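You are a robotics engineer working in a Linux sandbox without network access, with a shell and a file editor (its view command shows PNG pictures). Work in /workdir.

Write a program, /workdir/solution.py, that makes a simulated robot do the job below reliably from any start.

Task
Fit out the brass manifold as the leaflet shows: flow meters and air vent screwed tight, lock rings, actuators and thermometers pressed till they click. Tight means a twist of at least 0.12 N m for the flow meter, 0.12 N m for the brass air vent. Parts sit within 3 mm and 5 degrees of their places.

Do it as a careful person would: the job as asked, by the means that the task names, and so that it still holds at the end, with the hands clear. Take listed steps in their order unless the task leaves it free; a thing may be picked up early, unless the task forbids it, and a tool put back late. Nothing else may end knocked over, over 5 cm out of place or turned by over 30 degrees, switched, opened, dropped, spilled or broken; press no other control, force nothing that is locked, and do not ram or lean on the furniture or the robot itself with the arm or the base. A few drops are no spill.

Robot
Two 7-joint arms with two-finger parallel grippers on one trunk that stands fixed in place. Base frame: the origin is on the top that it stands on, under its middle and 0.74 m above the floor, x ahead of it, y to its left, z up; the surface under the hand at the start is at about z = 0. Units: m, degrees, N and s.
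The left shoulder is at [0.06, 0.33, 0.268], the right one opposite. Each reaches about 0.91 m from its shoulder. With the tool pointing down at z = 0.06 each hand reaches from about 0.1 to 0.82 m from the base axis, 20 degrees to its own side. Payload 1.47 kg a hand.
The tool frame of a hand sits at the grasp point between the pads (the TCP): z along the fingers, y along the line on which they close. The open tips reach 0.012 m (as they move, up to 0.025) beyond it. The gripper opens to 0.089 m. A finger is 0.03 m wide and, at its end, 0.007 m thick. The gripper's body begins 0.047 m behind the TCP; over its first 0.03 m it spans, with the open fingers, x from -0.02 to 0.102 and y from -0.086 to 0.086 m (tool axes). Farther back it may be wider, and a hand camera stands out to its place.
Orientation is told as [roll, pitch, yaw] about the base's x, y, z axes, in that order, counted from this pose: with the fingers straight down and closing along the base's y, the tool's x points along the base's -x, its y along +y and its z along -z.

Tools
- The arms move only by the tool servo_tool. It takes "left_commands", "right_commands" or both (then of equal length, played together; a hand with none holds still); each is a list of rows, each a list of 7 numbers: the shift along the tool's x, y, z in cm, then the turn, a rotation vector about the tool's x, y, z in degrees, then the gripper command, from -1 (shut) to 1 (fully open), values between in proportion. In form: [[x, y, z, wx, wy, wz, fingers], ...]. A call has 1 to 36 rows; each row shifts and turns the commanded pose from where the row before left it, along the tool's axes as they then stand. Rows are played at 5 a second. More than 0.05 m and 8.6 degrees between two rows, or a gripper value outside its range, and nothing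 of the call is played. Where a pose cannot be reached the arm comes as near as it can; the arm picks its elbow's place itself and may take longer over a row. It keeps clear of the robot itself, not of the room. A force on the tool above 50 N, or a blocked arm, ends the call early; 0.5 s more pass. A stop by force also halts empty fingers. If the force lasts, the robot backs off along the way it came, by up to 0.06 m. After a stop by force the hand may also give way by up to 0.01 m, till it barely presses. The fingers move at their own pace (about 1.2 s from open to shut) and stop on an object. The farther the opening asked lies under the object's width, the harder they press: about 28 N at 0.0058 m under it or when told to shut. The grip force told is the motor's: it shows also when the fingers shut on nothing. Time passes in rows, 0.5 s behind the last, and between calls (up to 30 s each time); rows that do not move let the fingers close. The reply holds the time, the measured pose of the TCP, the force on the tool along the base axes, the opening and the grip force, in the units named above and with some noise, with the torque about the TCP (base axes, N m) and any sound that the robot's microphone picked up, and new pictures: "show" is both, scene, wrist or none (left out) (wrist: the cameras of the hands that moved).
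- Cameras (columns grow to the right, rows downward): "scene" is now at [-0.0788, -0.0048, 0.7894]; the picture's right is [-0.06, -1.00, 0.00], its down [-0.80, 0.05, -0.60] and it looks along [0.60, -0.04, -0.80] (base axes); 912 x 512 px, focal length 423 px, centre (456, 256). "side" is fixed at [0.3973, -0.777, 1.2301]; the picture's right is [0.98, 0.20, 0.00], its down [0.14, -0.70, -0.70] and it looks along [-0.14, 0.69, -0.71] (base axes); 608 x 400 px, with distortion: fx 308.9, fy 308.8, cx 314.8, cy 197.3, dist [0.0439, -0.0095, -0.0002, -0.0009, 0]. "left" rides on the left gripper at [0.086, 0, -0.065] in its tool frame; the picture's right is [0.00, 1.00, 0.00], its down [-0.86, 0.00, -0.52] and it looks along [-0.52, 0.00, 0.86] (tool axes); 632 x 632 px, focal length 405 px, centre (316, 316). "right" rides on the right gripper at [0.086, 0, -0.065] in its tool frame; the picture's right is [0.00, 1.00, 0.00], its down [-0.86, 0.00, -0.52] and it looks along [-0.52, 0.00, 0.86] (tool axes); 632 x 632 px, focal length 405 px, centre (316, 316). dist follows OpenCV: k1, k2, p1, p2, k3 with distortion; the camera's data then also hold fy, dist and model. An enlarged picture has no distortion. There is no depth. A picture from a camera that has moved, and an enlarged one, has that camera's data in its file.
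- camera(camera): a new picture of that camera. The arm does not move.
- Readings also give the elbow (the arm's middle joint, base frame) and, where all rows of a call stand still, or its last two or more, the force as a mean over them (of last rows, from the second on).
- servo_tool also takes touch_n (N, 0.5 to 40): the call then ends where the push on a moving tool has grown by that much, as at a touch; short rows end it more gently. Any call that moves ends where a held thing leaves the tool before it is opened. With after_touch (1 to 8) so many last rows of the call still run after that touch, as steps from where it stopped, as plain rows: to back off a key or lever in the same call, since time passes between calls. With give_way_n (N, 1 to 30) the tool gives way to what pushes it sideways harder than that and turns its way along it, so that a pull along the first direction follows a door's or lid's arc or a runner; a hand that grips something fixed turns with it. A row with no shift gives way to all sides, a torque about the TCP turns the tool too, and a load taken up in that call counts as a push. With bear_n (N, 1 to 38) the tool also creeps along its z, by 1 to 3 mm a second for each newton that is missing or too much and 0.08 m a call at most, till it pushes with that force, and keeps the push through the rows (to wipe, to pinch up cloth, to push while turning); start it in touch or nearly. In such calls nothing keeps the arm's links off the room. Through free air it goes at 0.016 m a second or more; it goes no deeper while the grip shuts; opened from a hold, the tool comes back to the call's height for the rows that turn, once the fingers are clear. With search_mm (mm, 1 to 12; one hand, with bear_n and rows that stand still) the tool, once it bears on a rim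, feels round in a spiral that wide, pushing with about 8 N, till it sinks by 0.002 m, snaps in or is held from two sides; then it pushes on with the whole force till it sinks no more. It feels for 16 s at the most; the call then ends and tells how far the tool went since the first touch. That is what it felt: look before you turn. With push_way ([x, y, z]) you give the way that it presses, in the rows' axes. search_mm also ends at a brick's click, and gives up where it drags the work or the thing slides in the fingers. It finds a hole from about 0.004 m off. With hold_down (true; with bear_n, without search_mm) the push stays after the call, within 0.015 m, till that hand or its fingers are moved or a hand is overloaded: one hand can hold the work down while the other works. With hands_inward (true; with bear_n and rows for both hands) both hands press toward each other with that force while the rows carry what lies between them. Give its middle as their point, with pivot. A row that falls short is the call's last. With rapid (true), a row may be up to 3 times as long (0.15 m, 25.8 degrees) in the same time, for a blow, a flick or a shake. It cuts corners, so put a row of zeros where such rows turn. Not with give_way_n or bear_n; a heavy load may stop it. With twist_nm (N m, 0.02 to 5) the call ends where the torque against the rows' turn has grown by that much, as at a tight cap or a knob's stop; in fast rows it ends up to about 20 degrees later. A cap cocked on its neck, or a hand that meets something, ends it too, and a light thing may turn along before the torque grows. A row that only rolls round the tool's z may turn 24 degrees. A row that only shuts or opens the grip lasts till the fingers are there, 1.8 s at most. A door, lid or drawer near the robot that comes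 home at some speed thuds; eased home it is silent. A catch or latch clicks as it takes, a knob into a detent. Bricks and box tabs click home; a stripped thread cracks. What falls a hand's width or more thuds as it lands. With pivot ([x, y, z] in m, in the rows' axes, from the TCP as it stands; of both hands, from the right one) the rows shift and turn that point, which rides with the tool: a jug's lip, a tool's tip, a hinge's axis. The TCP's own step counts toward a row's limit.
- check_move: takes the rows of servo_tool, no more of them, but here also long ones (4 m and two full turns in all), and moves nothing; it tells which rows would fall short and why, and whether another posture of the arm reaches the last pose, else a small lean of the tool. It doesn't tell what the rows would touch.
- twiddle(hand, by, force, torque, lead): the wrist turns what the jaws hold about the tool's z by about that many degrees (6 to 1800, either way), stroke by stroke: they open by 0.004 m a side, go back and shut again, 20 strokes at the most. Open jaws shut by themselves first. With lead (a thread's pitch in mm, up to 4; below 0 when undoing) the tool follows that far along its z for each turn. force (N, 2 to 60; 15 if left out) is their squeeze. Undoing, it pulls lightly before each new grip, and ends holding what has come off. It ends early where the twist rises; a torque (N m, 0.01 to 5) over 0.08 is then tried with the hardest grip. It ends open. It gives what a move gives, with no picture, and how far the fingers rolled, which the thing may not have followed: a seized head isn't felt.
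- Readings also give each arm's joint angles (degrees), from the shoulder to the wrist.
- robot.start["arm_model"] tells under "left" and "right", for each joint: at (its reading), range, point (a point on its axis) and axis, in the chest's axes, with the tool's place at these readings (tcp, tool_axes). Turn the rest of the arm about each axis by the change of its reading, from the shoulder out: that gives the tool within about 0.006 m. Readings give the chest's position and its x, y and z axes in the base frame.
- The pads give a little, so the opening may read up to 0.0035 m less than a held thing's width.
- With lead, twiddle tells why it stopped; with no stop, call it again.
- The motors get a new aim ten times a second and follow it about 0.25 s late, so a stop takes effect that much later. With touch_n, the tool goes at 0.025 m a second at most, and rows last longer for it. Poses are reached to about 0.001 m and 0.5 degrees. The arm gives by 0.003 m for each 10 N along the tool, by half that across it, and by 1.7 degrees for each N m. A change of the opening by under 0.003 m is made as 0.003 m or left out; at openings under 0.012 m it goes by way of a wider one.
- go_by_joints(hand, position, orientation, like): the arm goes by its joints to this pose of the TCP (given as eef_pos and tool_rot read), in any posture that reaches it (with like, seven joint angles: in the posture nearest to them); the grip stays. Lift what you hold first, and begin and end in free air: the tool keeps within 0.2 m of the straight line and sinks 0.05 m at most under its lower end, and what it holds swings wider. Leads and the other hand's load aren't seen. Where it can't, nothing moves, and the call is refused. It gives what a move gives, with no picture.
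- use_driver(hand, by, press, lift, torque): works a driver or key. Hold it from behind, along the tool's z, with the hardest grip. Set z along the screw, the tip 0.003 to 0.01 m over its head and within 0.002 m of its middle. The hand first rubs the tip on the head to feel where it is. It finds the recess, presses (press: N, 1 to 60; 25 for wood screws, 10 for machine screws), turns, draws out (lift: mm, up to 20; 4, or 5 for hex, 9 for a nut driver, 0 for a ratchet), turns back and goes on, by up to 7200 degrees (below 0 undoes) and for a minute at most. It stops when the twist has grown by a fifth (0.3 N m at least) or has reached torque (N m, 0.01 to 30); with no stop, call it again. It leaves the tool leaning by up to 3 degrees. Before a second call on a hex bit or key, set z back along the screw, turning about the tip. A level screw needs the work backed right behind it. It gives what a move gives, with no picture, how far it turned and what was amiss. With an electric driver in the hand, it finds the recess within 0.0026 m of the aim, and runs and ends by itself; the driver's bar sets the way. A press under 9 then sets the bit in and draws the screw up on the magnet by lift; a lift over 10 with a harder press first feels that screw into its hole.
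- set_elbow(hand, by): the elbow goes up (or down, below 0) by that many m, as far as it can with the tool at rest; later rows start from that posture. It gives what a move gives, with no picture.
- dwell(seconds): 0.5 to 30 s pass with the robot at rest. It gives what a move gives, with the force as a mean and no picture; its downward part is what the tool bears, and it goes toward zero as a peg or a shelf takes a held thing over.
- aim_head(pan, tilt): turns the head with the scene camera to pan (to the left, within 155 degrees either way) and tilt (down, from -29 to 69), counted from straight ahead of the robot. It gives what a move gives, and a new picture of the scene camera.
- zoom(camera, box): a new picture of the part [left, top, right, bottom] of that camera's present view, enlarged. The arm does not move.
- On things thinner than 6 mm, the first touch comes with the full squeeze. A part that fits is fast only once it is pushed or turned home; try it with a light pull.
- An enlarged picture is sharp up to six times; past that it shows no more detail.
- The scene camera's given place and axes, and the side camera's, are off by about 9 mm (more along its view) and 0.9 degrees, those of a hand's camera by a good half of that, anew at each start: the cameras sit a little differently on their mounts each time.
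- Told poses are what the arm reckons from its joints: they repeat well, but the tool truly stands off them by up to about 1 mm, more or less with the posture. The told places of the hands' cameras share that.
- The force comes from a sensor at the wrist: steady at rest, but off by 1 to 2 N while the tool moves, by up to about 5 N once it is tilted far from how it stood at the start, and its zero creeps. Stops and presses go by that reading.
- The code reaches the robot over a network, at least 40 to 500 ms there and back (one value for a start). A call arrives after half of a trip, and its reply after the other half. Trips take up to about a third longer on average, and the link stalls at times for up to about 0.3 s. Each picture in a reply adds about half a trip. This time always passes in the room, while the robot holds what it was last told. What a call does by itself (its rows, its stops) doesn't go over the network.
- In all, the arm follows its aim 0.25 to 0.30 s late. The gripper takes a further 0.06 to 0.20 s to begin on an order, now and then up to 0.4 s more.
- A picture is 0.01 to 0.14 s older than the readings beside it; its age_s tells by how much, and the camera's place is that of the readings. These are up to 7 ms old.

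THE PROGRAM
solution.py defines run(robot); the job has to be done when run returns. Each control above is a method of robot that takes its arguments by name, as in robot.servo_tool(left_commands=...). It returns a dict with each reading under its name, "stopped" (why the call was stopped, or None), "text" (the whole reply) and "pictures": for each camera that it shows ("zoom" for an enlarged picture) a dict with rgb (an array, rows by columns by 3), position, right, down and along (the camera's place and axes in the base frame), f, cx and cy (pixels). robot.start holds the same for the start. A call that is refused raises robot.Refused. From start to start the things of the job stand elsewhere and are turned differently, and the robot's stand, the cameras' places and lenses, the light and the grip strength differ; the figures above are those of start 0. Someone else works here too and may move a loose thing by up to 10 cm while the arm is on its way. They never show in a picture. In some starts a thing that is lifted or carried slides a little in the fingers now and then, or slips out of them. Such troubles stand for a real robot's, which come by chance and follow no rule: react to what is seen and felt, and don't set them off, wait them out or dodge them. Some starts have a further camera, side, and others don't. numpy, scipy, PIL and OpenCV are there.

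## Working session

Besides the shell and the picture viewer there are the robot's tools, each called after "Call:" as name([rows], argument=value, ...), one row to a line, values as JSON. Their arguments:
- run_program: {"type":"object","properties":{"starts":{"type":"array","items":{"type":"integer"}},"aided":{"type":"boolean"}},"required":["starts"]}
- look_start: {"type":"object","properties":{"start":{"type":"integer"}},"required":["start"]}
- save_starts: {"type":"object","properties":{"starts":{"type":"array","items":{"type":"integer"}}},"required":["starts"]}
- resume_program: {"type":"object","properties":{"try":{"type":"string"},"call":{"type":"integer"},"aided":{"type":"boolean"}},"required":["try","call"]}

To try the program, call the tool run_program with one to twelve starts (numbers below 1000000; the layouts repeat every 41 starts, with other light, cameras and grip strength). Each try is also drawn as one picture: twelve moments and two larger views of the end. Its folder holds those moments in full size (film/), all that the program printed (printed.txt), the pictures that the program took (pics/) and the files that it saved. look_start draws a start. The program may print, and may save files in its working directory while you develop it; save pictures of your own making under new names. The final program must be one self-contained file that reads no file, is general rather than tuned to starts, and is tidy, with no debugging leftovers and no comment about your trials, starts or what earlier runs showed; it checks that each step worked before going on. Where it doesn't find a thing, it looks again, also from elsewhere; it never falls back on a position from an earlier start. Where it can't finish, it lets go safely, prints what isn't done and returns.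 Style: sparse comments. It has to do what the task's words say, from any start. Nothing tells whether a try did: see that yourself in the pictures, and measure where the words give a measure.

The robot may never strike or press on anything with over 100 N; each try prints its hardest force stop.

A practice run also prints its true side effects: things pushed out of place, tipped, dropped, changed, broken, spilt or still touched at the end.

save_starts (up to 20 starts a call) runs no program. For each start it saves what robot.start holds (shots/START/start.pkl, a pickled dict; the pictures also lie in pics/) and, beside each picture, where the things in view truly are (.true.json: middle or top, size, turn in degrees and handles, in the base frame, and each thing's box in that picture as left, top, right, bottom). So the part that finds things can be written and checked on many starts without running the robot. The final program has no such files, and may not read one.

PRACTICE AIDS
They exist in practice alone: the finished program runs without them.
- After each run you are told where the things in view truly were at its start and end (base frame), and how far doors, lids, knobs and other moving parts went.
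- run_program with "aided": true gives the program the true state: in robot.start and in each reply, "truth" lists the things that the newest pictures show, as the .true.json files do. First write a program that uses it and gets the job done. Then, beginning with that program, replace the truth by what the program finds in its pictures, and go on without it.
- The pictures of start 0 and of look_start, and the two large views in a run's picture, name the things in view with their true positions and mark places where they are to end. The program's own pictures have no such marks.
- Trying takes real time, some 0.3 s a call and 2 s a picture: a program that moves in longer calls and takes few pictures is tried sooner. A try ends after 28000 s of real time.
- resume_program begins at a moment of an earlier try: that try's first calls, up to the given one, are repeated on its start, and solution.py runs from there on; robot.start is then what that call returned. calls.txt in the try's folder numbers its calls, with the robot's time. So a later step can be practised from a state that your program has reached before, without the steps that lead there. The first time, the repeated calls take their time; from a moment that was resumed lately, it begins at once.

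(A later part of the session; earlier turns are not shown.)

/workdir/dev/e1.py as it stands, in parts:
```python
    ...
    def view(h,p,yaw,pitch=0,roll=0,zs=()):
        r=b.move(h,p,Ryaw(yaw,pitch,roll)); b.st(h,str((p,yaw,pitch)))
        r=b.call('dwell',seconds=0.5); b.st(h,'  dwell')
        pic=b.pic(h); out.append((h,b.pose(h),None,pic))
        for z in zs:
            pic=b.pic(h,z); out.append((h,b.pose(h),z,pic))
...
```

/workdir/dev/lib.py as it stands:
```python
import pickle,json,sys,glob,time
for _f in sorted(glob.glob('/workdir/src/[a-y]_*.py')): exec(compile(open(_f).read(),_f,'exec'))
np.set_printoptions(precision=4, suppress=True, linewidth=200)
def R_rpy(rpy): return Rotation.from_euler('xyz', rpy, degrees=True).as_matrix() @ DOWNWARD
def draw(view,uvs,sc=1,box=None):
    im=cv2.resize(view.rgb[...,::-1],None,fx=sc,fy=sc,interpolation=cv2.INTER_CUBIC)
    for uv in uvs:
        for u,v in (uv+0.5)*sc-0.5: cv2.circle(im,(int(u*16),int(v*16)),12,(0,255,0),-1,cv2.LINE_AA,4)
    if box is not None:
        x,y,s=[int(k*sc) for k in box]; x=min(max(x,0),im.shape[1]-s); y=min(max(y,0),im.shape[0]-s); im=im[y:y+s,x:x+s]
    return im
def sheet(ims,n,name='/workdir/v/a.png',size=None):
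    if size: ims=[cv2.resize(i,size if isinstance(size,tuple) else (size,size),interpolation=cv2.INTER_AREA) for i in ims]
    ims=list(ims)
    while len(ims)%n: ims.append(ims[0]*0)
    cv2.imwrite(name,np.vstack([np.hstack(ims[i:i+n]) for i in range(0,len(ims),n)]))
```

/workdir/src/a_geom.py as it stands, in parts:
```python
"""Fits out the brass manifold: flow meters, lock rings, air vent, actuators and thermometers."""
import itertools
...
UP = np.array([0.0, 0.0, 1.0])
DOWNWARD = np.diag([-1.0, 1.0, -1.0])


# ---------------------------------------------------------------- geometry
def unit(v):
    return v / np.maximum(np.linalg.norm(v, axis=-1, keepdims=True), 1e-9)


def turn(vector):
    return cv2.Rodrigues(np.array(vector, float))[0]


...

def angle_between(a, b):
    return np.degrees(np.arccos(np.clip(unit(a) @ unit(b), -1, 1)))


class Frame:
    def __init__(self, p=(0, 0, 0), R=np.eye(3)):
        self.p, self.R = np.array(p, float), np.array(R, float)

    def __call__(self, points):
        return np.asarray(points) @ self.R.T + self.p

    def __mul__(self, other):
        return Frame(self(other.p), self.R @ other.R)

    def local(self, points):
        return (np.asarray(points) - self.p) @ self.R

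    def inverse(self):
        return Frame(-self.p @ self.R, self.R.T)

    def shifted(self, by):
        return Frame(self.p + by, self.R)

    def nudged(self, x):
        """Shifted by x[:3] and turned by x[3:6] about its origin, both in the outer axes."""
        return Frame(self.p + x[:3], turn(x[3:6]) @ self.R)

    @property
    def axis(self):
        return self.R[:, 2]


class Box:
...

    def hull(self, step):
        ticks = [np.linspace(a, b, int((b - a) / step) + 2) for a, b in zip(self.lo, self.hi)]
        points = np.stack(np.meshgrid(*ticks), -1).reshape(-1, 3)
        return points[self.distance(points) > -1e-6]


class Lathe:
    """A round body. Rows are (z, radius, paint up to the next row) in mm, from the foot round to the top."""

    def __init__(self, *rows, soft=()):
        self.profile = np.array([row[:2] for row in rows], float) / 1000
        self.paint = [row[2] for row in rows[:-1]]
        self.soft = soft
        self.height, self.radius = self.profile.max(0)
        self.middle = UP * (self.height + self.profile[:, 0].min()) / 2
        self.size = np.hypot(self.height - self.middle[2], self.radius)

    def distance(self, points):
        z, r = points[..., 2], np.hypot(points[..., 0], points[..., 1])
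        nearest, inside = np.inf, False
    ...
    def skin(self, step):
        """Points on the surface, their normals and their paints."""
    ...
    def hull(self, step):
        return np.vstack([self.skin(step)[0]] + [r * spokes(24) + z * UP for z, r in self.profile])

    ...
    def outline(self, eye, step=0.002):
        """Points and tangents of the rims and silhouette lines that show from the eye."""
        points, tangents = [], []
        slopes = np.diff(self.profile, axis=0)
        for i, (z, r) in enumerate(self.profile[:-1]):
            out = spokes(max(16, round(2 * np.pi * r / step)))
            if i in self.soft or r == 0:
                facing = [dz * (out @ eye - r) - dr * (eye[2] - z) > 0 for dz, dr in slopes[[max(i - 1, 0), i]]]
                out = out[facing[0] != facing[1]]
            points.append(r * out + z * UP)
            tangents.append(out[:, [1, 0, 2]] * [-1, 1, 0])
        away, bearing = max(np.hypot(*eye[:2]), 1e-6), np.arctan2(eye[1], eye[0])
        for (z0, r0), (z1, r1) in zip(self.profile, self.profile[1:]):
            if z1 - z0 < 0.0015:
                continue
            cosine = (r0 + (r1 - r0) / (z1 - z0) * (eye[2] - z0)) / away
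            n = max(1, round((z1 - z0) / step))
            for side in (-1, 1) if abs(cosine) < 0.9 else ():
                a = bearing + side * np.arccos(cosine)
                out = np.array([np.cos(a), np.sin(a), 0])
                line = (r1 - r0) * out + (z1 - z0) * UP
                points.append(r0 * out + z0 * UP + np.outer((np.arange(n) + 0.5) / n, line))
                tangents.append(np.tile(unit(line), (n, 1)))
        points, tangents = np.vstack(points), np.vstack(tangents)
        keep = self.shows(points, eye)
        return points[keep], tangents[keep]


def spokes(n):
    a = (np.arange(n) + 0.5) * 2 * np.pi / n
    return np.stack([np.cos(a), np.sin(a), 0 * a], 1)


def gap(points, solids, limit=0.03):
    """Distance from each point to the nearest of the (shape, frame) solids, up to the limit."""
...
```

```bash
cd /workdir; python3 - <<'E'
s=open('src/a_geom.py').read()
s=s.replace('''    def nudged(self, x):
        """Shifted by x[:3] and turned by x[3:6] about its origin, both in the outer axes."""
        return Frame(self.p + x[:3], turn(x[3:6]) @ self.R)
''','''    def nudged(self, x, pivot=None):
        """Turned by x[3:6] about the pivot or its origin, then shifted by x[:3], all in the outer axes."""
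        pivot, R = self.p if pivot is None else pivot, turn(x[3:6])
        return Frame(pivot + R @ (self.p - pivot) + x[:3], R @ self.R)
''')
s=s.replace('''class Lathe:''','''class Label:
    """A flat rectangle."""

    def __init__(self, length, width):
        self.half = np.array([length, width, 0]) / 2000

    def outline(self, eye):
        points, tangents = [], []
        for along, side in itertools.product((0, 1), (-1, 1)):
            way, across = np.eye(3)[along], np.eye(3)[1 - along]
            steps = np.arange(0.002 - self.half[along], self.half[along] - 0.001, 0.0015)
            points.append(side * across * self.half + np.outer(steps, way))
            tangents.append(np.tile(way, (len(steps), 1)))
        return np.vstack(points), np.vstack(tangents)


class Group:
    """Several (shape, frame) members that are looked for as one."""

    def __init__(self, members):
        self.members = members

    def outline(self, eye):
        lines = [(frame, *shape.outline(frame.local(eye))) for shape, frame in self.members]
        return np.vstack([frame(p) for frame, p, _ in lines]), np.vstack([t @ frame.R.T for frame, _, t in lines])

    def patches(self, eye):
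        return np.zeros((0, 3)), np.zeros(0, int)


class Lathe:''')
s=s.replace('''        self.size = np.hypot(self.height - self.middle[2], self.radius)
''','''        self.size = np.hypot(self.height - self.middle[2], self.radius)
        self.surface = self.skin(0.003)
        self.hull = np.vstack([self.surface[0]] + [r * spokes(24) + z * UP for z, r in self.profile])
''')
s=s.replace('''    def hull(self, step):
        return np.vstack([self.skin(step)[0]] + [r * spokes(24) + z * UP for z, r in self.profile])

''','''    def patches(self, eye):
        """Painted points that face the eye, and their paints."""
        points, normals, paints = self.surface
        keep = (np.sum(normals * unit(eye - points), 1) > 0.3) & (paints >= 0)
        keep[keep] = self.shows(points[keep], eye)
        return points[keep], paints[keep]

''')
s=s.replace("self.paint = [row[2] for row in rows[:-1]]","self.paint = [PAINTS.index(row[2]) if row[2] else -1 for row in rows[:-1]]")
s=s.replace("DOWNWARD = np.diag([-1.0, 1.0, -1.0])\n","DOWNWARD = np.diag([-1.0, 1.0, -1.0])\nPAINTS = ('red', 'blue', 'white', 'black', 'brass')\n")
s=s.replace("    def hull(self, step):\n        ticks","    def shell(self, step):\n        ticks")
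s=s.replace('''def angle_between''','''def wrap(angle):
    return (angle + np.pi) % (2 * np.pi) - np.pi


def bearing(v):
    return np.arctan2(v[1], v[0])


def angle_between''')
s=s.replace("away, bearing = max(np.hypot(*eye[:2]), 1e-6), np.arctan2(eye[1], eye[0])","away = max(np.hypot(*eye[:2]), 1e-6)").replace("a = bearing + side","a = bearing(eye) + side")
s=s.replace('''class Frame:''','''def grid(*spans):
    """All combinations of steps over the given (half width, step) spans."""
    ticks = [np.arange(-round(half / step), round(half / step) + 1) * step for half, step in spans]
    return np.stack(np.meshgrid(*ticks), -1).reshape(-1, len(spans))


class Frame:''')
open('src/a_geom.py','w').write(s)
E
cat > src/b_kit.py <<'E'
# ---------------------------------------------------------------- the kit, in mm and in the axes of its board

def at(x, y, z):
    return Frame(np.array([x, y, z]) / 1000)


class Kind:
    """A sort of part. Its foot meets the seat at `entry`, rests at `rest` and is fast at `home`."""

    def __init__(self, name, shape, paint, width, pinch, entry, rest, home, screwed=False, racked=None, lies=(0,)):
        self.name, self.shape, self.paint, self.screwed, self.lies = name, shape, PAINTS.index(paint), screwed, lies
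        self.width, self.pinch, self.entry, self.rest, self.home = np.array([width, pinch, entry, rest, home]) / 1000
        self.racked = racked and racked / 1000


def thermometer(paint):
    shape = Lathe((0, 0, ''), (0, 3.8, ''), (18, 3.8, paint), (18, 18.6, paint), (20, 20.3, paint), (31.4, 20.4, paint),
                  (32.3, 18.8, paint), (32.5, 17.1, 'white'), (32.5, 0, ''), soft=(2, 3, 4, 5, 6))
    return Kind(paint + ' thermometer', shape, paint, 40.8, 26, 109, 104, 91, racked=20, lies=(47, 0, -90))


METER = Kind('flow meter',
             Lathe((0, 0, 'brass'), (0, 7.5, 'brass'), (11.5, 7.5, 'black'), (11.5, 12.6, 'black'), (27.2, 12.6, 'black'),
                   (27.5, 8.2, 'white'), (60.9, 8.2, 'red'), (63.4, 8.1, 'white'), (65.7, 8, 'white'), (69.3, 5, 'white'),
                   (69.3, 0, ''), soft=(8,)),
             'white', 25.6, 25, 101.5, 97.5, 90.3, screwed=True, racked=15, lies=(-3,))
RING = Kind('lock ring',
            Lathe((0, 9.3, 'red'), (0, 13.4, 'red'), (13.2, 13.4, 'red'), (14, 12.6, 'red'), (14, 8.6, 'red'), (0, 9.3, ''),
                  soft=(2, 3)),
            'red', 26.8, 8.5, 160, 119, 117.3)
VENT = Kind('air vent',
            Lathe((0, 0, 'brass'), (0, 7.5, 'brass'), (11.5, 7.5, 'brass'), (11.5, 11, 'brass'), (17.8, 11, 'brass'),
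                  (17.8, 17.4, 'brass'), (44, 17.4, 'brass'), (46, 18.8, 'brass'), (51, 18.6, 'brass'), (53, 17.3, 'brass'),
                  (53.2, 4.7, 'black'), (62.8, 4.7, 'black'), (62.8, 0, ''), soft=(2, 3, 4, 6, 7, 8, 9)),
            'brass', 37.6, 33, 101.5, 95.5, 90.3, screwed=True, racked=15, lies=(2,))
ACTUATOR = Kind('actuator',
                Lathe((0, 0, ''), (0, 20.7, ''), (14.2, 21.5, 'white'), (44.6, 21.4, 'white'), (48.3, 19, 'white'),
                      (50.8, 10, 'blue'), (53.9, 10, 'blue'), (53.9, 0, ''), soft=(3, 4)),
                'white', 42.8, 28, 107.5, 96, 94, lies=(0, -90))
RED_THERMOMETER, BLUE_THERMOMETER = thermometer('red'), thermometer('blue')

FLOW, RETURN, LOOPS, VENT_PORT, WELLS = -55, 55, (-50, 0, 50), 116, -116
LEAFLET = ([(METER, FLOW, y) for y in LOOPS[::-1]] + [(RING, FLOW, y) for y in LOOPS[::-1]] + [(VENT, FLOW, VENT_PORT)]
           + [(ACTUATOR, RETURN, y) for y in LOOPS] + [(RED_THERMOMETER, FLOW, WELLS), (BLUE_THERMOMETER, RETURN, WELLS)])

PORT = Lathe((-12, 15, ''), (0, 15, ''), (0, 8.3, ''), (-12, 8.3, ''), soft=(0,))
VALVE = Lathe((-18, 14, ''), (-3.3, 14, ''), (0, 11.5, ''), (0, 0, ''), soft=(0,))
WELL = Lathe((-20, 11, ''), (0, 11, ''), (0, 4.5, ''), (-20, 4.5, ''), soft=(0,))
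SEATS = ([(PORT, at(FLOW, y, 101.4)) for y in LOOPS + (VENT_PORT,)] + [(VALVE, at(RETURN, y, 107.5)) for y in LOOPS]
         + [(WELL, at(x, WELLS, 109.1)) for x in (FLOW, RETURN)])
LABELS = [(Label(26, 16), at(x, -90, 89.5)) for x in (FLOW, RETURN)]

TABLE = Box((-600, 300), (-600, 600), (-40, 0))
BOARD = Box((-140, 140), (-380, 380), (0, 12))
PLATE = Box((-95, 95), (-155, 155), (0, 16))
RACKS = [Box((-110, 110), (-250, -210), (0, 26)), Box((-30, 90), (295, 335), (0, 38))]
BARS = [Box((x - 17, x + 17), (-135, 145), (55, 89)) for x in (FLOW, RETURN)]
FITTINGS = ([Box((x - 20, x + 20), (-162, -135), (52, 92)) for x in (FLOW, RETURN)]
            + [Box((x - 12, x + 12), (-62, 62), (16, 55)) for x in (FLOW, RETURN)]
            + [Box((-90, 90), (y - 11, y + 11), (16, 55)) for y in (-85, 85)])
FIXTURES = [(box, Frame()) for box in [TABLE, BOARD, PLATE] + RACKS + BARS + FITTINGS] + SEATS


class LeafletZone:
    """The room on the robot's side of the board that the leaning leaflet may take up."""
    middle, size = np.array([-0.3, 0, 0.13]), 0.42

    @staticmethod
    def distance(points):
        x, y, z = np.moveaxis(points, -1, 0)
        return np.max([(x + 0.15 + 0.6 * z) / 1.17, z - 0.27, np.abs(y) - 0.35, -0.47 - x], axis=0)


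def floor_under(point):
    return max(box.hi[2] for box in (TABLE, BOARD, PLATE) if box is TABLE or box.distance(point * [1, 1, 0] + 0.001 * UP) < 0)


E
cat > src/c_view.py <<'E'
# ---------------------------------------------------------------- pictures

def soft_step(x):
    return 1 / (1 + np.exp(-np.clip(x, -30, 30)))


class View:
    """A hand camera's picture, the camera's frame, and the (shape, frame) solids of the hand in the camera's axes."""

    def __init__(self, picture, camera, hand):
        self.rgb, self.camera, self.hand = picture['rgb'], camera, hand
        self.focal, self.centre = picture['f'], np.array([picture['cx'], picture['cy']]) - 0.5
        self.image = cv2.GaussianBlur(self.rgb.astype('f4'), (0, 0), 0.7)
        self.size = np.array(self.rgb.shape[1::-1])
        self.edge_maps, self.paints = {}, None

    def lens(self, points):
        return self.centre + self.focal * points[..., :2] / np.maximum(points[..., 2:], 1e-3)

    def pixels(self, points):
        return self.lens(self.camera.local(points))

    def on_level(self, pixels, z):
        rays = np.c_[(pixels - self.centre) / self.focal, np.ones(len(pixels))] @ self.camera.R.T
        return self.camera.p + rays * (z - self.camera.p[2]) / np.minimum(rays[:, 2:], -1e-3)

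    def shows(self, points, solids, camera=None):
        camera = camera or self.camera
        uv = self.lens(camera.local(points))
        keep = np.all((uv > 4) & (uv < self.size - 5), -1)
        if keep.any():
            ways = camera.p - points[keep]
            steps = np.arange(0.002, np.clip(np.linalg.norm(ways, axis=1).max() - 0.03, 0.01, 0.5), 0.004)
            rays = points[keep][:, None] + steps[:, None] * unit(ways)[:, None]
            solids = [solid for solid in solids if solid[0] not in (TABLE, BOARD, PLATE)]
            keep[keep] = gap(rays, solids + [(s, camera * f) for s, f in self.hand], 0).min(1) > -0.0004
        return keep

    def sample(self, image, uv, *layer):
        u, v = np.moveaxis(np.clip(np.rint(uv), 0, self.size - 1).astype(int), -1, 0)
        return image[(v, u, *layer)]

    def tints(self):
        """Brightness, redness and blueness, as logarithms."""
        r, g, b = cv2.split(np.log(self.image + 8))
        return np.dstack([(r + g + b) / 3, r - g, b - g])

    def sort_paints(self, wood):
        light, redness, blueness = cv2.split(self.tints() - np.float32(wood))
        red = soft_step((redness - 0.3) / 0.05) * soft_step((blueness + 0.22) / 0.04)
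        blue = soft_step((blueness - redness - 0.65) / 0.08)
        plain = (1 - red) * (1 - blue)
        white = plain * soft_step((blueness - redness - 0.13) / 0.03) * soft_step((light + 0.65) / 0.1)
        black = plain * soft_step((-0.75 - light) / 0.1)
        brass = plain * soft_step((-0.1 - blueness) / 0.04)
        self.paints = np.dstack([red, blue, white, black, brass])

    def edge_map(self, spread):
        """For eight directions, how plainly an edge runs across that direction near each pixel."""
        if spread not in self.edge_maps:
            image = cv2.GaussianBlur(np.log(self.image + 20), (0, 0), 0.7)
            gx, gy = (cv2.Sobel(image, -1, *d, scale=1 / 8) for d in ((1, 0), (0, 1)))
            xx, xy, yy = (cv2.transform(g, np.ones((1, 3), 'f4')) for g in (gx * gx, gx * gy, gy * gy))
            layers = []
            for a in np.arange(8) * np.pi / 4:
                lead = (xx - yy) * float(np.cos(a)) + xy * float(2 * np.sin(a))
                power = np.maximum(2 * lead - (xx + yy), 0)
                layer = cv2.dilate(power / (power + 0.05 ** 2), np.ones((2 * spread - 1,) * 2))
                layers.append(cv2.GaussianBlur(layer, (0, 0), spread))
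            self.edge_maps[spread] = np.dstack(layers)
        return self.edge_maps[spread]

    def edges_near(self, uv, normals, reach):
        """Offset along each normal to the strongest edge nearby, and a weight for it."""
        t = np.arange(-reach - 1, reach + 1.01, 0.5)
        along = normals[:, ::-1] * [-1, 1]
        profile = 0
        for side in (-1, 0, 1):
            spots = (uv[:, None] + t[:, None] * normals[:, None] + side * along[:, None]).astype('f4')
            profile += cv2.remap(self.image, spots, None, cv2.INTER_LINEAR, borderMode=cv2.BORDER_REPLICATE) / 3
        slope = np.linalg.norm(profile[:, 2:] - profile[:, :-2], axis=2)
        before, here, after, t = slope[:, :-2], slope[:, 1:-1], slope[:, 2:], t[2:-2]
        peaks = np.where((here > before) & (here >= after), here * np.exp(-(t / reach) ** 2), 0)
        best = np.arange(len(uv)), peaks.argmax(1)
        bend = np.minimum(before[best] - 2 * here[best] + after[best], -1e-6)
        contrast = (here[best] / (profile.mean((1, 2)) + 20)) ** 2
        weight = np.where(peaks[best] > 0, contrast / (contrast + 0.08 ** 2), 0)
        return t[best[1]] + np.clip(0.25 * (before[best] - after[best]) / bend, -0.5, 0.5), weight


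class Sighting:
    """A shape in one view, among solids that may hide it. place(x) gives the frames of the camera and the shape."""

    def __init__(self, view, shape, place, solids):
        self.view, self.shape, self.place, self.solids = view, shape, place, solids

    def trace(self, x):
        camera, frame = self.place(x)
        points, tangents = self.shape.outline(frame.local(camera.p))
        patches, paints = self.shape.patches(frame.local(camera.p))
        every = len(patches) // 150 + 1
        patches, paints = patches[::every], paints[::every]
        keep = self.view.shows(frame(np.vstack([points, patches])), self.solids, camera)
        lined, painted = keep[:len(points)], keep[len(points):]
        self.points, self.tangents, self.share = points[lined], tangents[lined], lined.mean()
        self.patches, self.paints = patches[painted], paints[painted]
        return len(self.points) >= 20

    def pixels(self, x, points):
        camera, frame = self.place(x)
        return self.view.lens((camera.inverse() * frame)(points))

    def slopes(self, x, points):
        uv = self.pixels(x, points)
        return uv, np.stack([(self.pixels(x + d, points) - uv) / 1e-5 for d in np.eye(len(x)) * 1e-5], -1)

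    def normals(self, x):
        way = self.pixels(x, self.points + 1e-4 * self.tangents) - self.pixels(x, self.points)
        return unit(way)[:, ::-1] * [1, -1]

    def paint_score(self, uv):
        if not len(self.paints):
            return 1.0
        weights = np.bincount(self.paints)[self.paints] ** -0.5
        return self.view.sample(self.view.paints, uv, self.paints) @ weights / weights.sum()

    def scan(self, x, offsets, spread):
        """The best of x + offsets by the picture's edges and paints, and its score."""
        if not self.trace(x):
            return x, 0.0
        n, normals = len(self.points), self.normals(x)
        layer = np.rint(np.arctan2(normals[:, 1], normals[:, 0]) * 8 / np.pi).astype(int) % 8
        uv, slopes = self.slopes(x, np.vstack([self.points, self.patches]))
        scores = []
        for batch in np.array_split(offsets, len(offsets) // 1000 + 1):
            moved = uv + np.tensordot(batch, slopes, (1, 2))
            edges = self.view.sample(self.view.edge_map(spread), moved[:, :n], layer).mean(-1)
            scores.append(edges * (0.2 + 0.8 * self.paint_score(moved[:, n:])))
        scores = np.concatenate(scores)
        return x + offsets[scores.argmax()], scores.max()

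    def score(self, x):
        """How much of the outline lies on edges, and how well the paints agree."""
        if not self.trace(x):
            return 0.0, 0.0
        offset, weight = self.view.edges_near(self.pixels(x, self.points), self.normals(x), 2.5)
        return np.mean(weight * np.exp(-(offset / 1.6) ** 2)), self.paint_score(self.pixels(x, self.patches))


def refine(sightings, x, sigma, reaches=(4, 3, 2, 2)):
    """Robust least squares on the outlines' edges, with a prior of zero +- sigma on the unknowns."""
    prior = np.diag(1 / np.square(sigma))
    sightings = [sighting for sighting in sightings if sighting.trace(x)]
    for reach in reaches if sightings else ():
        rows, misses = [], []
        for sighting in sightings:
            normals, (uv, slopes) = sighting.normals(x), sighting.slopes(x, sighting.points)
            rows.append(np.einsum('pi,pij->pj', normals, slopes))
            misses.append(sighting.view.edges_near(uv, normals, reach))
        A, (b, weight) = np.vstack(rows), np.hstack(misses)
        step = np.zeros(len(x))
        for scale in np.geomspace(reach, reach / 4, 5):
            B = A.T * weight / (1 + ((b - A @ step) / scale) ** 2) / 2
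            step = np.linalg.solve(B @ A + prior, B @ b - prior @ x)
        x = x + step
    return x


def offsets(x=0, y=0, z=0, rx=0, ry=0, rz=0, step=1, turn_step=1):
    """A grid of nudges, given by half widths and steps in mm and degrees."""
    return grid(*[(half / 1000, step / 1000) for half in (x, y, z)], *[np.radians([half, turn_step]) for half in (rx, ry, rz)])


def spread(mm, degrees):
    return np.r_[np.broadcast_to(mm, 3) / 1000, np.radians(np.broadcast_to(degrees, 3))]


E
cat > src/d_world.py <<'E'
# ---------------------------------------------------------------- what is where

class Setback(Exception):
    """A step didn't go as planned; the job looks again and tries anew."""


class Part:
    def __init__(self, kind, frame):
        self.kind, self.frame, self.start = kind, frame, frame
        self.state = 'loose'  # or held, lost, seated, fast

    @property
    def middle(self):
        return self.frame(self.kind.shape.middle)


class World:
    def __init__(self):
        self.parts = []
        self.wood = np.array([4.9, 0.19, -0.32])

    def solids(self, without=None):
        placed = [part for part in self.parts if part.state not in ('held', 'lost') and part is not without]
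        return FIXTURES + [(part.kind.shape, part.frame) for part in placed]

    def ceiling(self):
        return max(frame(shape.hull)[:, 2].max() for shape, frame in self.solids() if isinstance(shape, Lathe))

    def of(self, state, kind=None):
        return [part for part in self.parts if part.state == state and kind in (None, part.kind)]

    def balance(self, view):
        """Sorts the view's paints against the colour of the bare board."""
        points = np.c_[grid((0.13, 0.013), (0.37, 0.0185)), np.full(21 * 41, BOARD.hi[2])]
        points = points[PLATE.distance(points) > 0.005]
        points = points[view.shows(points, self.solids())]
        if len(points) > 20:
            self.wood = np.median(view.sample(view.tints(), view.pixels(points)), 0)
        view.sort_paints(self.wood)

    def manifold(self, view, place):
        members = SEATS + LABELS + [(part.kind.shape, part.frame) for part in self.of('fast')]
        return Sighting(view, Group(members), lambda x: (place(x), Frame()), self.solids())

    def align(self, view, wide=False):
        """The shift of the camera at which the manifold fits the picture, or None."""
        sighting = self.manifold(view, lambda x: view.camera.nudged(x, 0.1 * UP))
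        x = np.zeros(6)
        if wide:
            x = sighting.scan(x, offsets(18, 18, rz=4, step=2, turn_step=1), 3)[0]
            x = sighting.scan(x, offsets(4, 4, 8, rz=1, step=1, turn_step=0.5), 2)[0]
            x = refine([sighting], x, spread(20, (1, 1, 5)), (5, 4, 3, 2, 2))
        else:
            x = sighting.scan(x, offsets(2.5, 2.5, step=0.5), 1)[0]
            x = refine([sighting], x, spread((2, 2, 0.7), 0.02))
        return x if sighting.score(x)[0] > 0.4 and len(sighting.points) > 60 else None

    def guesses(self, view):
        """Frames of the kit that would explain a pair of red and blue patches as the bars' labels."""
        light, redness, blueness = cv2.split(view.tints())
        spots = []
        for mask in ((redness > 0.55) & (blueness > -0.55), blueness - redness > 0.2):
            count, _, stats, centres = cv2.connectedComponentsWithStats(mask.astype('u1'))
            points = view.on_level(centres[1:], LABELS[0][1].p[2])
            area = stats[1:, 4] * (view.camera.local(points)[:, 2] / view.focal) ** 2
            spots.append(points[(area > 1.5e-4) & (area < 7e-4)])
        pairs = [(abs(np.linalg.norm(blue - red) - 0.11), red, blue) for red, blue in itertools.product(*spots)]
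        for miss, red, blue in sorted(pairs, key=lambda pair: pair[0])[:8]:
            if miss < 0.012:
                R = turn(UP * bearing(blue - red))
                yield Frame((red + blue) / 2 - R @ (LABELS[0][1].p + LABELS[1][1].p) / 2, R)

    def sighting(self, view, kind, frame, without=None):
        pivot = frame(kind.shape.middle)
        return Sighting(view, kind.shape, lambda x: (view.camera, frame.nudged(x, pivot)), self.solids(without))

    def settle_fit(self, sighting, x):
        """Refines a scanned part; gives its frame and how sure that is."""
        level = abs(sighting.place(x)[1].axis[2]) > 0.99
        sigma = spread((20, 20, 0.3), 0.5) if level else spread((20, 20, 2), (6, 6, 15))
        x = refine([sighting], x, sigma)
        edges, paints = sighting.score(x)
        return sighting.place(x)[1], edges * paints

    def follow(self, view, part):
        """Measures a known part anew. True if it is there, False if not, None if it can't be seen."""
        sighting = self.sighting(view, part.kind, part.frame, part)
        if not sighting.trace(np.zeros(6)) or sighting.share < 0.5:
            return None
        x = sighting.scan(np.zeros(6), offsets(6, 6, step=1), 2)[0]
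        frame, sure = self.settle_fit(sighting, x)
        if sure > SURE:
            part.frame = frame
        return bool(sure > SURE)

    def leads(self, view, kind):
        """Places with the kind's paint that nothing known accounts for."""
        mask = (view.paints[..., kind.paint] > 0.5).astype('u1')
        known = [(s, view.camera * f) for s, f in view.hand] + self.solids()[3:]
        for shape, frame in known:
            points = view.camera.local(frame(shape.hull if isinstance(shape, Lathe) else shape.shell(0.02)))
            points = points[points[:, 2] > 0.02]
            if len(points) > 3 and shape not in RACKS:
                cv2.fillConvexPoly(mask, cv2.convexHull(view.lens(points).astype('i4')), 0)
        v, u = np.nonzero(cv2.erode(mask, np.ones((2, 2))))
        points = view.on_level(np.c_[u, v], BOARD.hi[2] + 0.5 * kind.shape.height)
        points = points[BOARD.distance(points * [1, 1, 0]) < 0.05]
        cells, index = np.unique(np.rint(points[:, :2] / 0.025), axis=0, return_inverse=True)
        area = np.bincount(index.ravel(), (view.camera.local(points)[:, 2] / view.focal) ** 2, len(cells))
        return [np.r_[cell * 0.025, 0] for cell in cells[area > 3e-5]]

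    def postures(self, kind, spot, fallen):
        floor = floor_under(spot)
        if not fallen:
            racked = kind.racked and min(rack.distance(spot) for rack in RACKS) < 0.02
            return [Frame(spot + UP * (kind.racked if racked else floor))]
        frames = []
        for rise in kind.lies:
            for heading in np.radians(np.arange(0, 360, 15)) if abs(rise) < 90 else [0]:
                R = turn(UP * heading) @ turn([0, np.radians(90 - rise), 0])
                lowest = (kind.shape.hull @ R.T)[:, 2].min()
                frames.append(Frame(spot - R @ kind.shape.middle * [1, 1, 0] + UP * (floor - lowest), R))
        return frames

    def search(self, view, kind, fallen):
        """The surest frame at which a part of the kind that isn't yet known shows, or None."""
        tries = []
        for spot in self.leads(view, kind):
            for frame in self.postures(kind, spot, fallen):
                sighting = self.sighting(view, kind, frame)
                tries.append((*sighting.scan(np.zeros(6), offsets(20, 20, step=2.5), 3), sighting))
        fits = []
        for x, _, sighting in sorted(tries, key=lambda t: -t[1])[:8]:
            x = sighting.scan(x, offsets(4, 4, rz=9 * fallen, step=1, turn_step=3), 2)[0]
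            frame, sure = self.settle_fit(sighting, x)
            if sure > SURE and sighting.share > 0.5 and gap(frame(kind.shape.middle)[None], self.solids()[5:])[0] > 0.005:
                fits.append((sure, frame))
        return max(fits, key=lambda fit: fit[0])[1] if fits else None

    def update(self, view, kinds=(), fallen=False):
        """Follows the loose parts, then looks for those that are lost or, of the given kinds, not yet seen."""
        for part in self.of('loose'):
            if self.follow(view, part) is False:
                part.state = 'lost'
        for kind in dict.fromkeys([part.kind for part in self.of('lost')] + list(kinds)):
            needed = sum(step[0] is kind for step in LEAFLET)
            for lying in (False, True)[:1 + fallen]:
                while sum(part.kind is kind and part.state != 'lost' for part in self.parts) < needed:
                    frame = self.search(view, kind, lying)
                    if frame is None:
                        break
                    lost = sorted(self.of('lost', kind), key=lambda part: np.linalg.norm(part.frame.p - frame.p))
                    if lost:
                        lost[0].frame, lost[0].state = frame, 'loose'
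                    else:
                        self.parts.append(Part(kind, frame))


SURE = 0.25
KINDS = list(dict.fromkeys(step[0] for step in LEAFLET))


E
cat > dev/v1.py <<'E'
exec(open('/workdir/dev/lib.py').read())
th=np.radians(31.15)
EYE=Frame([0.086,0,-0.065],np.array([[0,1,0],[-np.cos(th),0,-np.sin(th)],[-np.sin(th),0,np.cos(th)]]).T)
def fingers(w):
    h=500*w; t=1000*(0.012+0.055*(np.sqrt(1-(0.645-(0.089-w)/0.11)**2)-0.7643)); out=[]
    for s in(-1,1): out+=[Box((-17,17),(s*(h-1),s*(h+9)),(t-46,t+1)),Box((-12,12),(s*h,s*(h+17)),(t-46,t-7)),Box((-16,16),(s*(h-1),s*(h+45)),(t-110,t-42))]
    return out
V=pickle.load(open('/workdir/runs/007_start0/views.pkl','rb')); P=pickle.load(open('/tmp/geo1.pkl','rb'))
def mk(i,cal=True,kit=Frame([0.47,0,0])):
    v=V[i]; eye=EYE.nudged(P['e0'+v[0]]) if cal else EYE
    return View(v[3],kit.inverse()*Frame(*v[1])*eye,[(b,eye.inverse()) for b in fingers(v[5][v[0]+'_grip_width'])])
if __name__=='__main__':
  w=World()
  for i in (0,3,5,7,12):
    t=time.time(); v=mk(i,False,Frame())
    for g in w.guesses(v):
        v2=mk(i,False,g); x=w.align(v2,True); print(i,g.p,np.degrees(bearing(g.R[:,0])).round(1),x,time.time()-t)
  for i in (7,15):
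    t=time.time(); v=mk(i); w.balance(v); w.update(v,KINDS); print('time',time.time()-t)
  for p in w.parts: print(p.kind.name,p.frame.p,p.state)
  for i in (7,15,16,17,24,25,32,33,40,41,48,49):
    v=mk(i); t=time.time(); w.balance(v); o=[]
    for p in w.parts:
        s=w.sighting(v,p.kind,p.frame,p)
        if s.trace(np.zeros(6)) and s.share>0.5:
            x=s.scan(np.zeros(6), offsets(6, 6, step=1), 2)[0]; f,sure=w.settle_fit(s,x); o.append(f'{p.kind.name[:6]} {sure:.2f} {1000*np.linalg.norm(f.p-p.frame.p):.1f}')
    print(i,round(time.time()-t,1),' | '.join(o))
E
python3 dev/v1.py
```

```text
0 [ 0.4648  0.0058 -0.    ] -0.2 [ 0.0015  0.0023  0.0037 -0.0158 -0.0083  0.0035] 0.3659651279449463
3 [ 0.4653 -0.0021  0.    ] 0.4 [-0.0017  0.0026  0.0034  0.0082 -0.0147  0.0139] 0.2989645004272461
3 [ 0.4316 -0.1481  0.    ] 91.5 None 0.595076322555542
3 [ 0.4146 -0.112  -0.    ] 67.7 None 0.8699443340301514
5 [0.4692 0.0077 0.    ] -0.4 [ 0.0024  0.0007  0.0034 -0.0197  0.0054  0.0001] 0.2582836151123047
5 [0.1935 0.3835 0.    ] 48.3 None 0.38065218925476074
5 [0.1895 0.3843 0.    ] 44.8 None 0.5000724792480469
12 [ 0.4649 -0.0058  0.    ] -0.2 [-0.0006 -0.0002  0.0005  0.0074 -0.0043  0.0065] 0.3057107925415039
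12 [ 0.4384 -0.1641  0.    ] 97.8 None 0.6083872318267822
time 6.204756736755371
time 6.380052089691162
flow meter [ 0.0901 -0.2294  0.015 ] loose
flow meter [-0.0297 -0.2292  0.015 ] loose
flow meter [ 0.0303 -0.2293  0.015 ] loose
lock ring [ 0.0801 -0.3042  0.012 ] loose
lock ring [-0.0498 -0.3041  0.012 ] loose
lock ring [ 0.0151 -0.3042  0.012 ] loose
air vent [-0.0898 -0.2292  0.015 ] loose
actuator [0.0849 0.2253 0.012 ] loose
actuator [0.005  0.2252 0.012 ] loose
actuator [-0.0747  0.2251  0.012 ] loose
red thermometer [0.0699 0.3151 0.02  ] loose
blue thermometer [-0.01    0.3151  0.02  ] loose
7 0.4 flow m 0.66 0.1 | flow m 0.59 0.1 | flow m 0.56 0.0 | lock r 0.79 0.0 | lock r 0.77 0.0 | lock r 0.75 0.0 | air ve 0.51 0.0
15 0.3 actuat 0.89 0.0 | actuat 0.82 0.0 | actuat 0.68 0.0 | red th 0.86 0.0 | blue t 0.89 0.0
16 0.3 flow m 0.59 0.5 | flow m 0.41 0.4 | flow m 0.64 0.3 | lock r 0.72 0.4 | lock r 0.36 0.4 | lock r 0.77 0.4 | air ve 0.36 1.1
17 0.2 flow m 0.57 0.6 | flow m 0.16 6.7 | flow m 0.35 0.7 | lock r 0.71 0.3 | lock r 0.45 0.6 | lock r 0.79 0.5
24 0.2 flow m 0.68 0.3 | lock r 0.76 0.4 | lock r 0.70 0.4 | air ve 0.51 0.4
25 0.2 flow m 0.62 0.4 | lock r 0.81 0.8 | air ve 0.57 0.8
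32 0.3 flow m 0.51 0.4 | flow m 0.57 0.3 | flow m 0.59 1.4 | lock r 0.74 0.4 | lock r 0.80 0.2 | lock r 0.78 0.2 | air ve 0.07 4.5
33 0.2 flow m 0.27 0.5 | lock r 0.64 0.4 | lock r 0.90 0.5 | lock r 0.76 1.1
40 0.3 actuat 0.85 0.4 | actuat 0.76 0.3 | actuat 0.59 0.3 | red th 0.86 0.2 | blue t 0.88 0.1
41 0.2 actuat 0.68 0.5 | actuat 0.45 0.3 | actuat 0.28 0.5 | blue t 0.65 0.2
48 0.3 actuat 0.72 0.5 | actuat 0.43 0.8 | actuat 0.00 7.2 | red th 0.84 0.3 | blue t 0.81 0.4
49 0.2 actuat 0.18 0.7 | red th 0.71 0.8 | blue t 0.65 0.4
```

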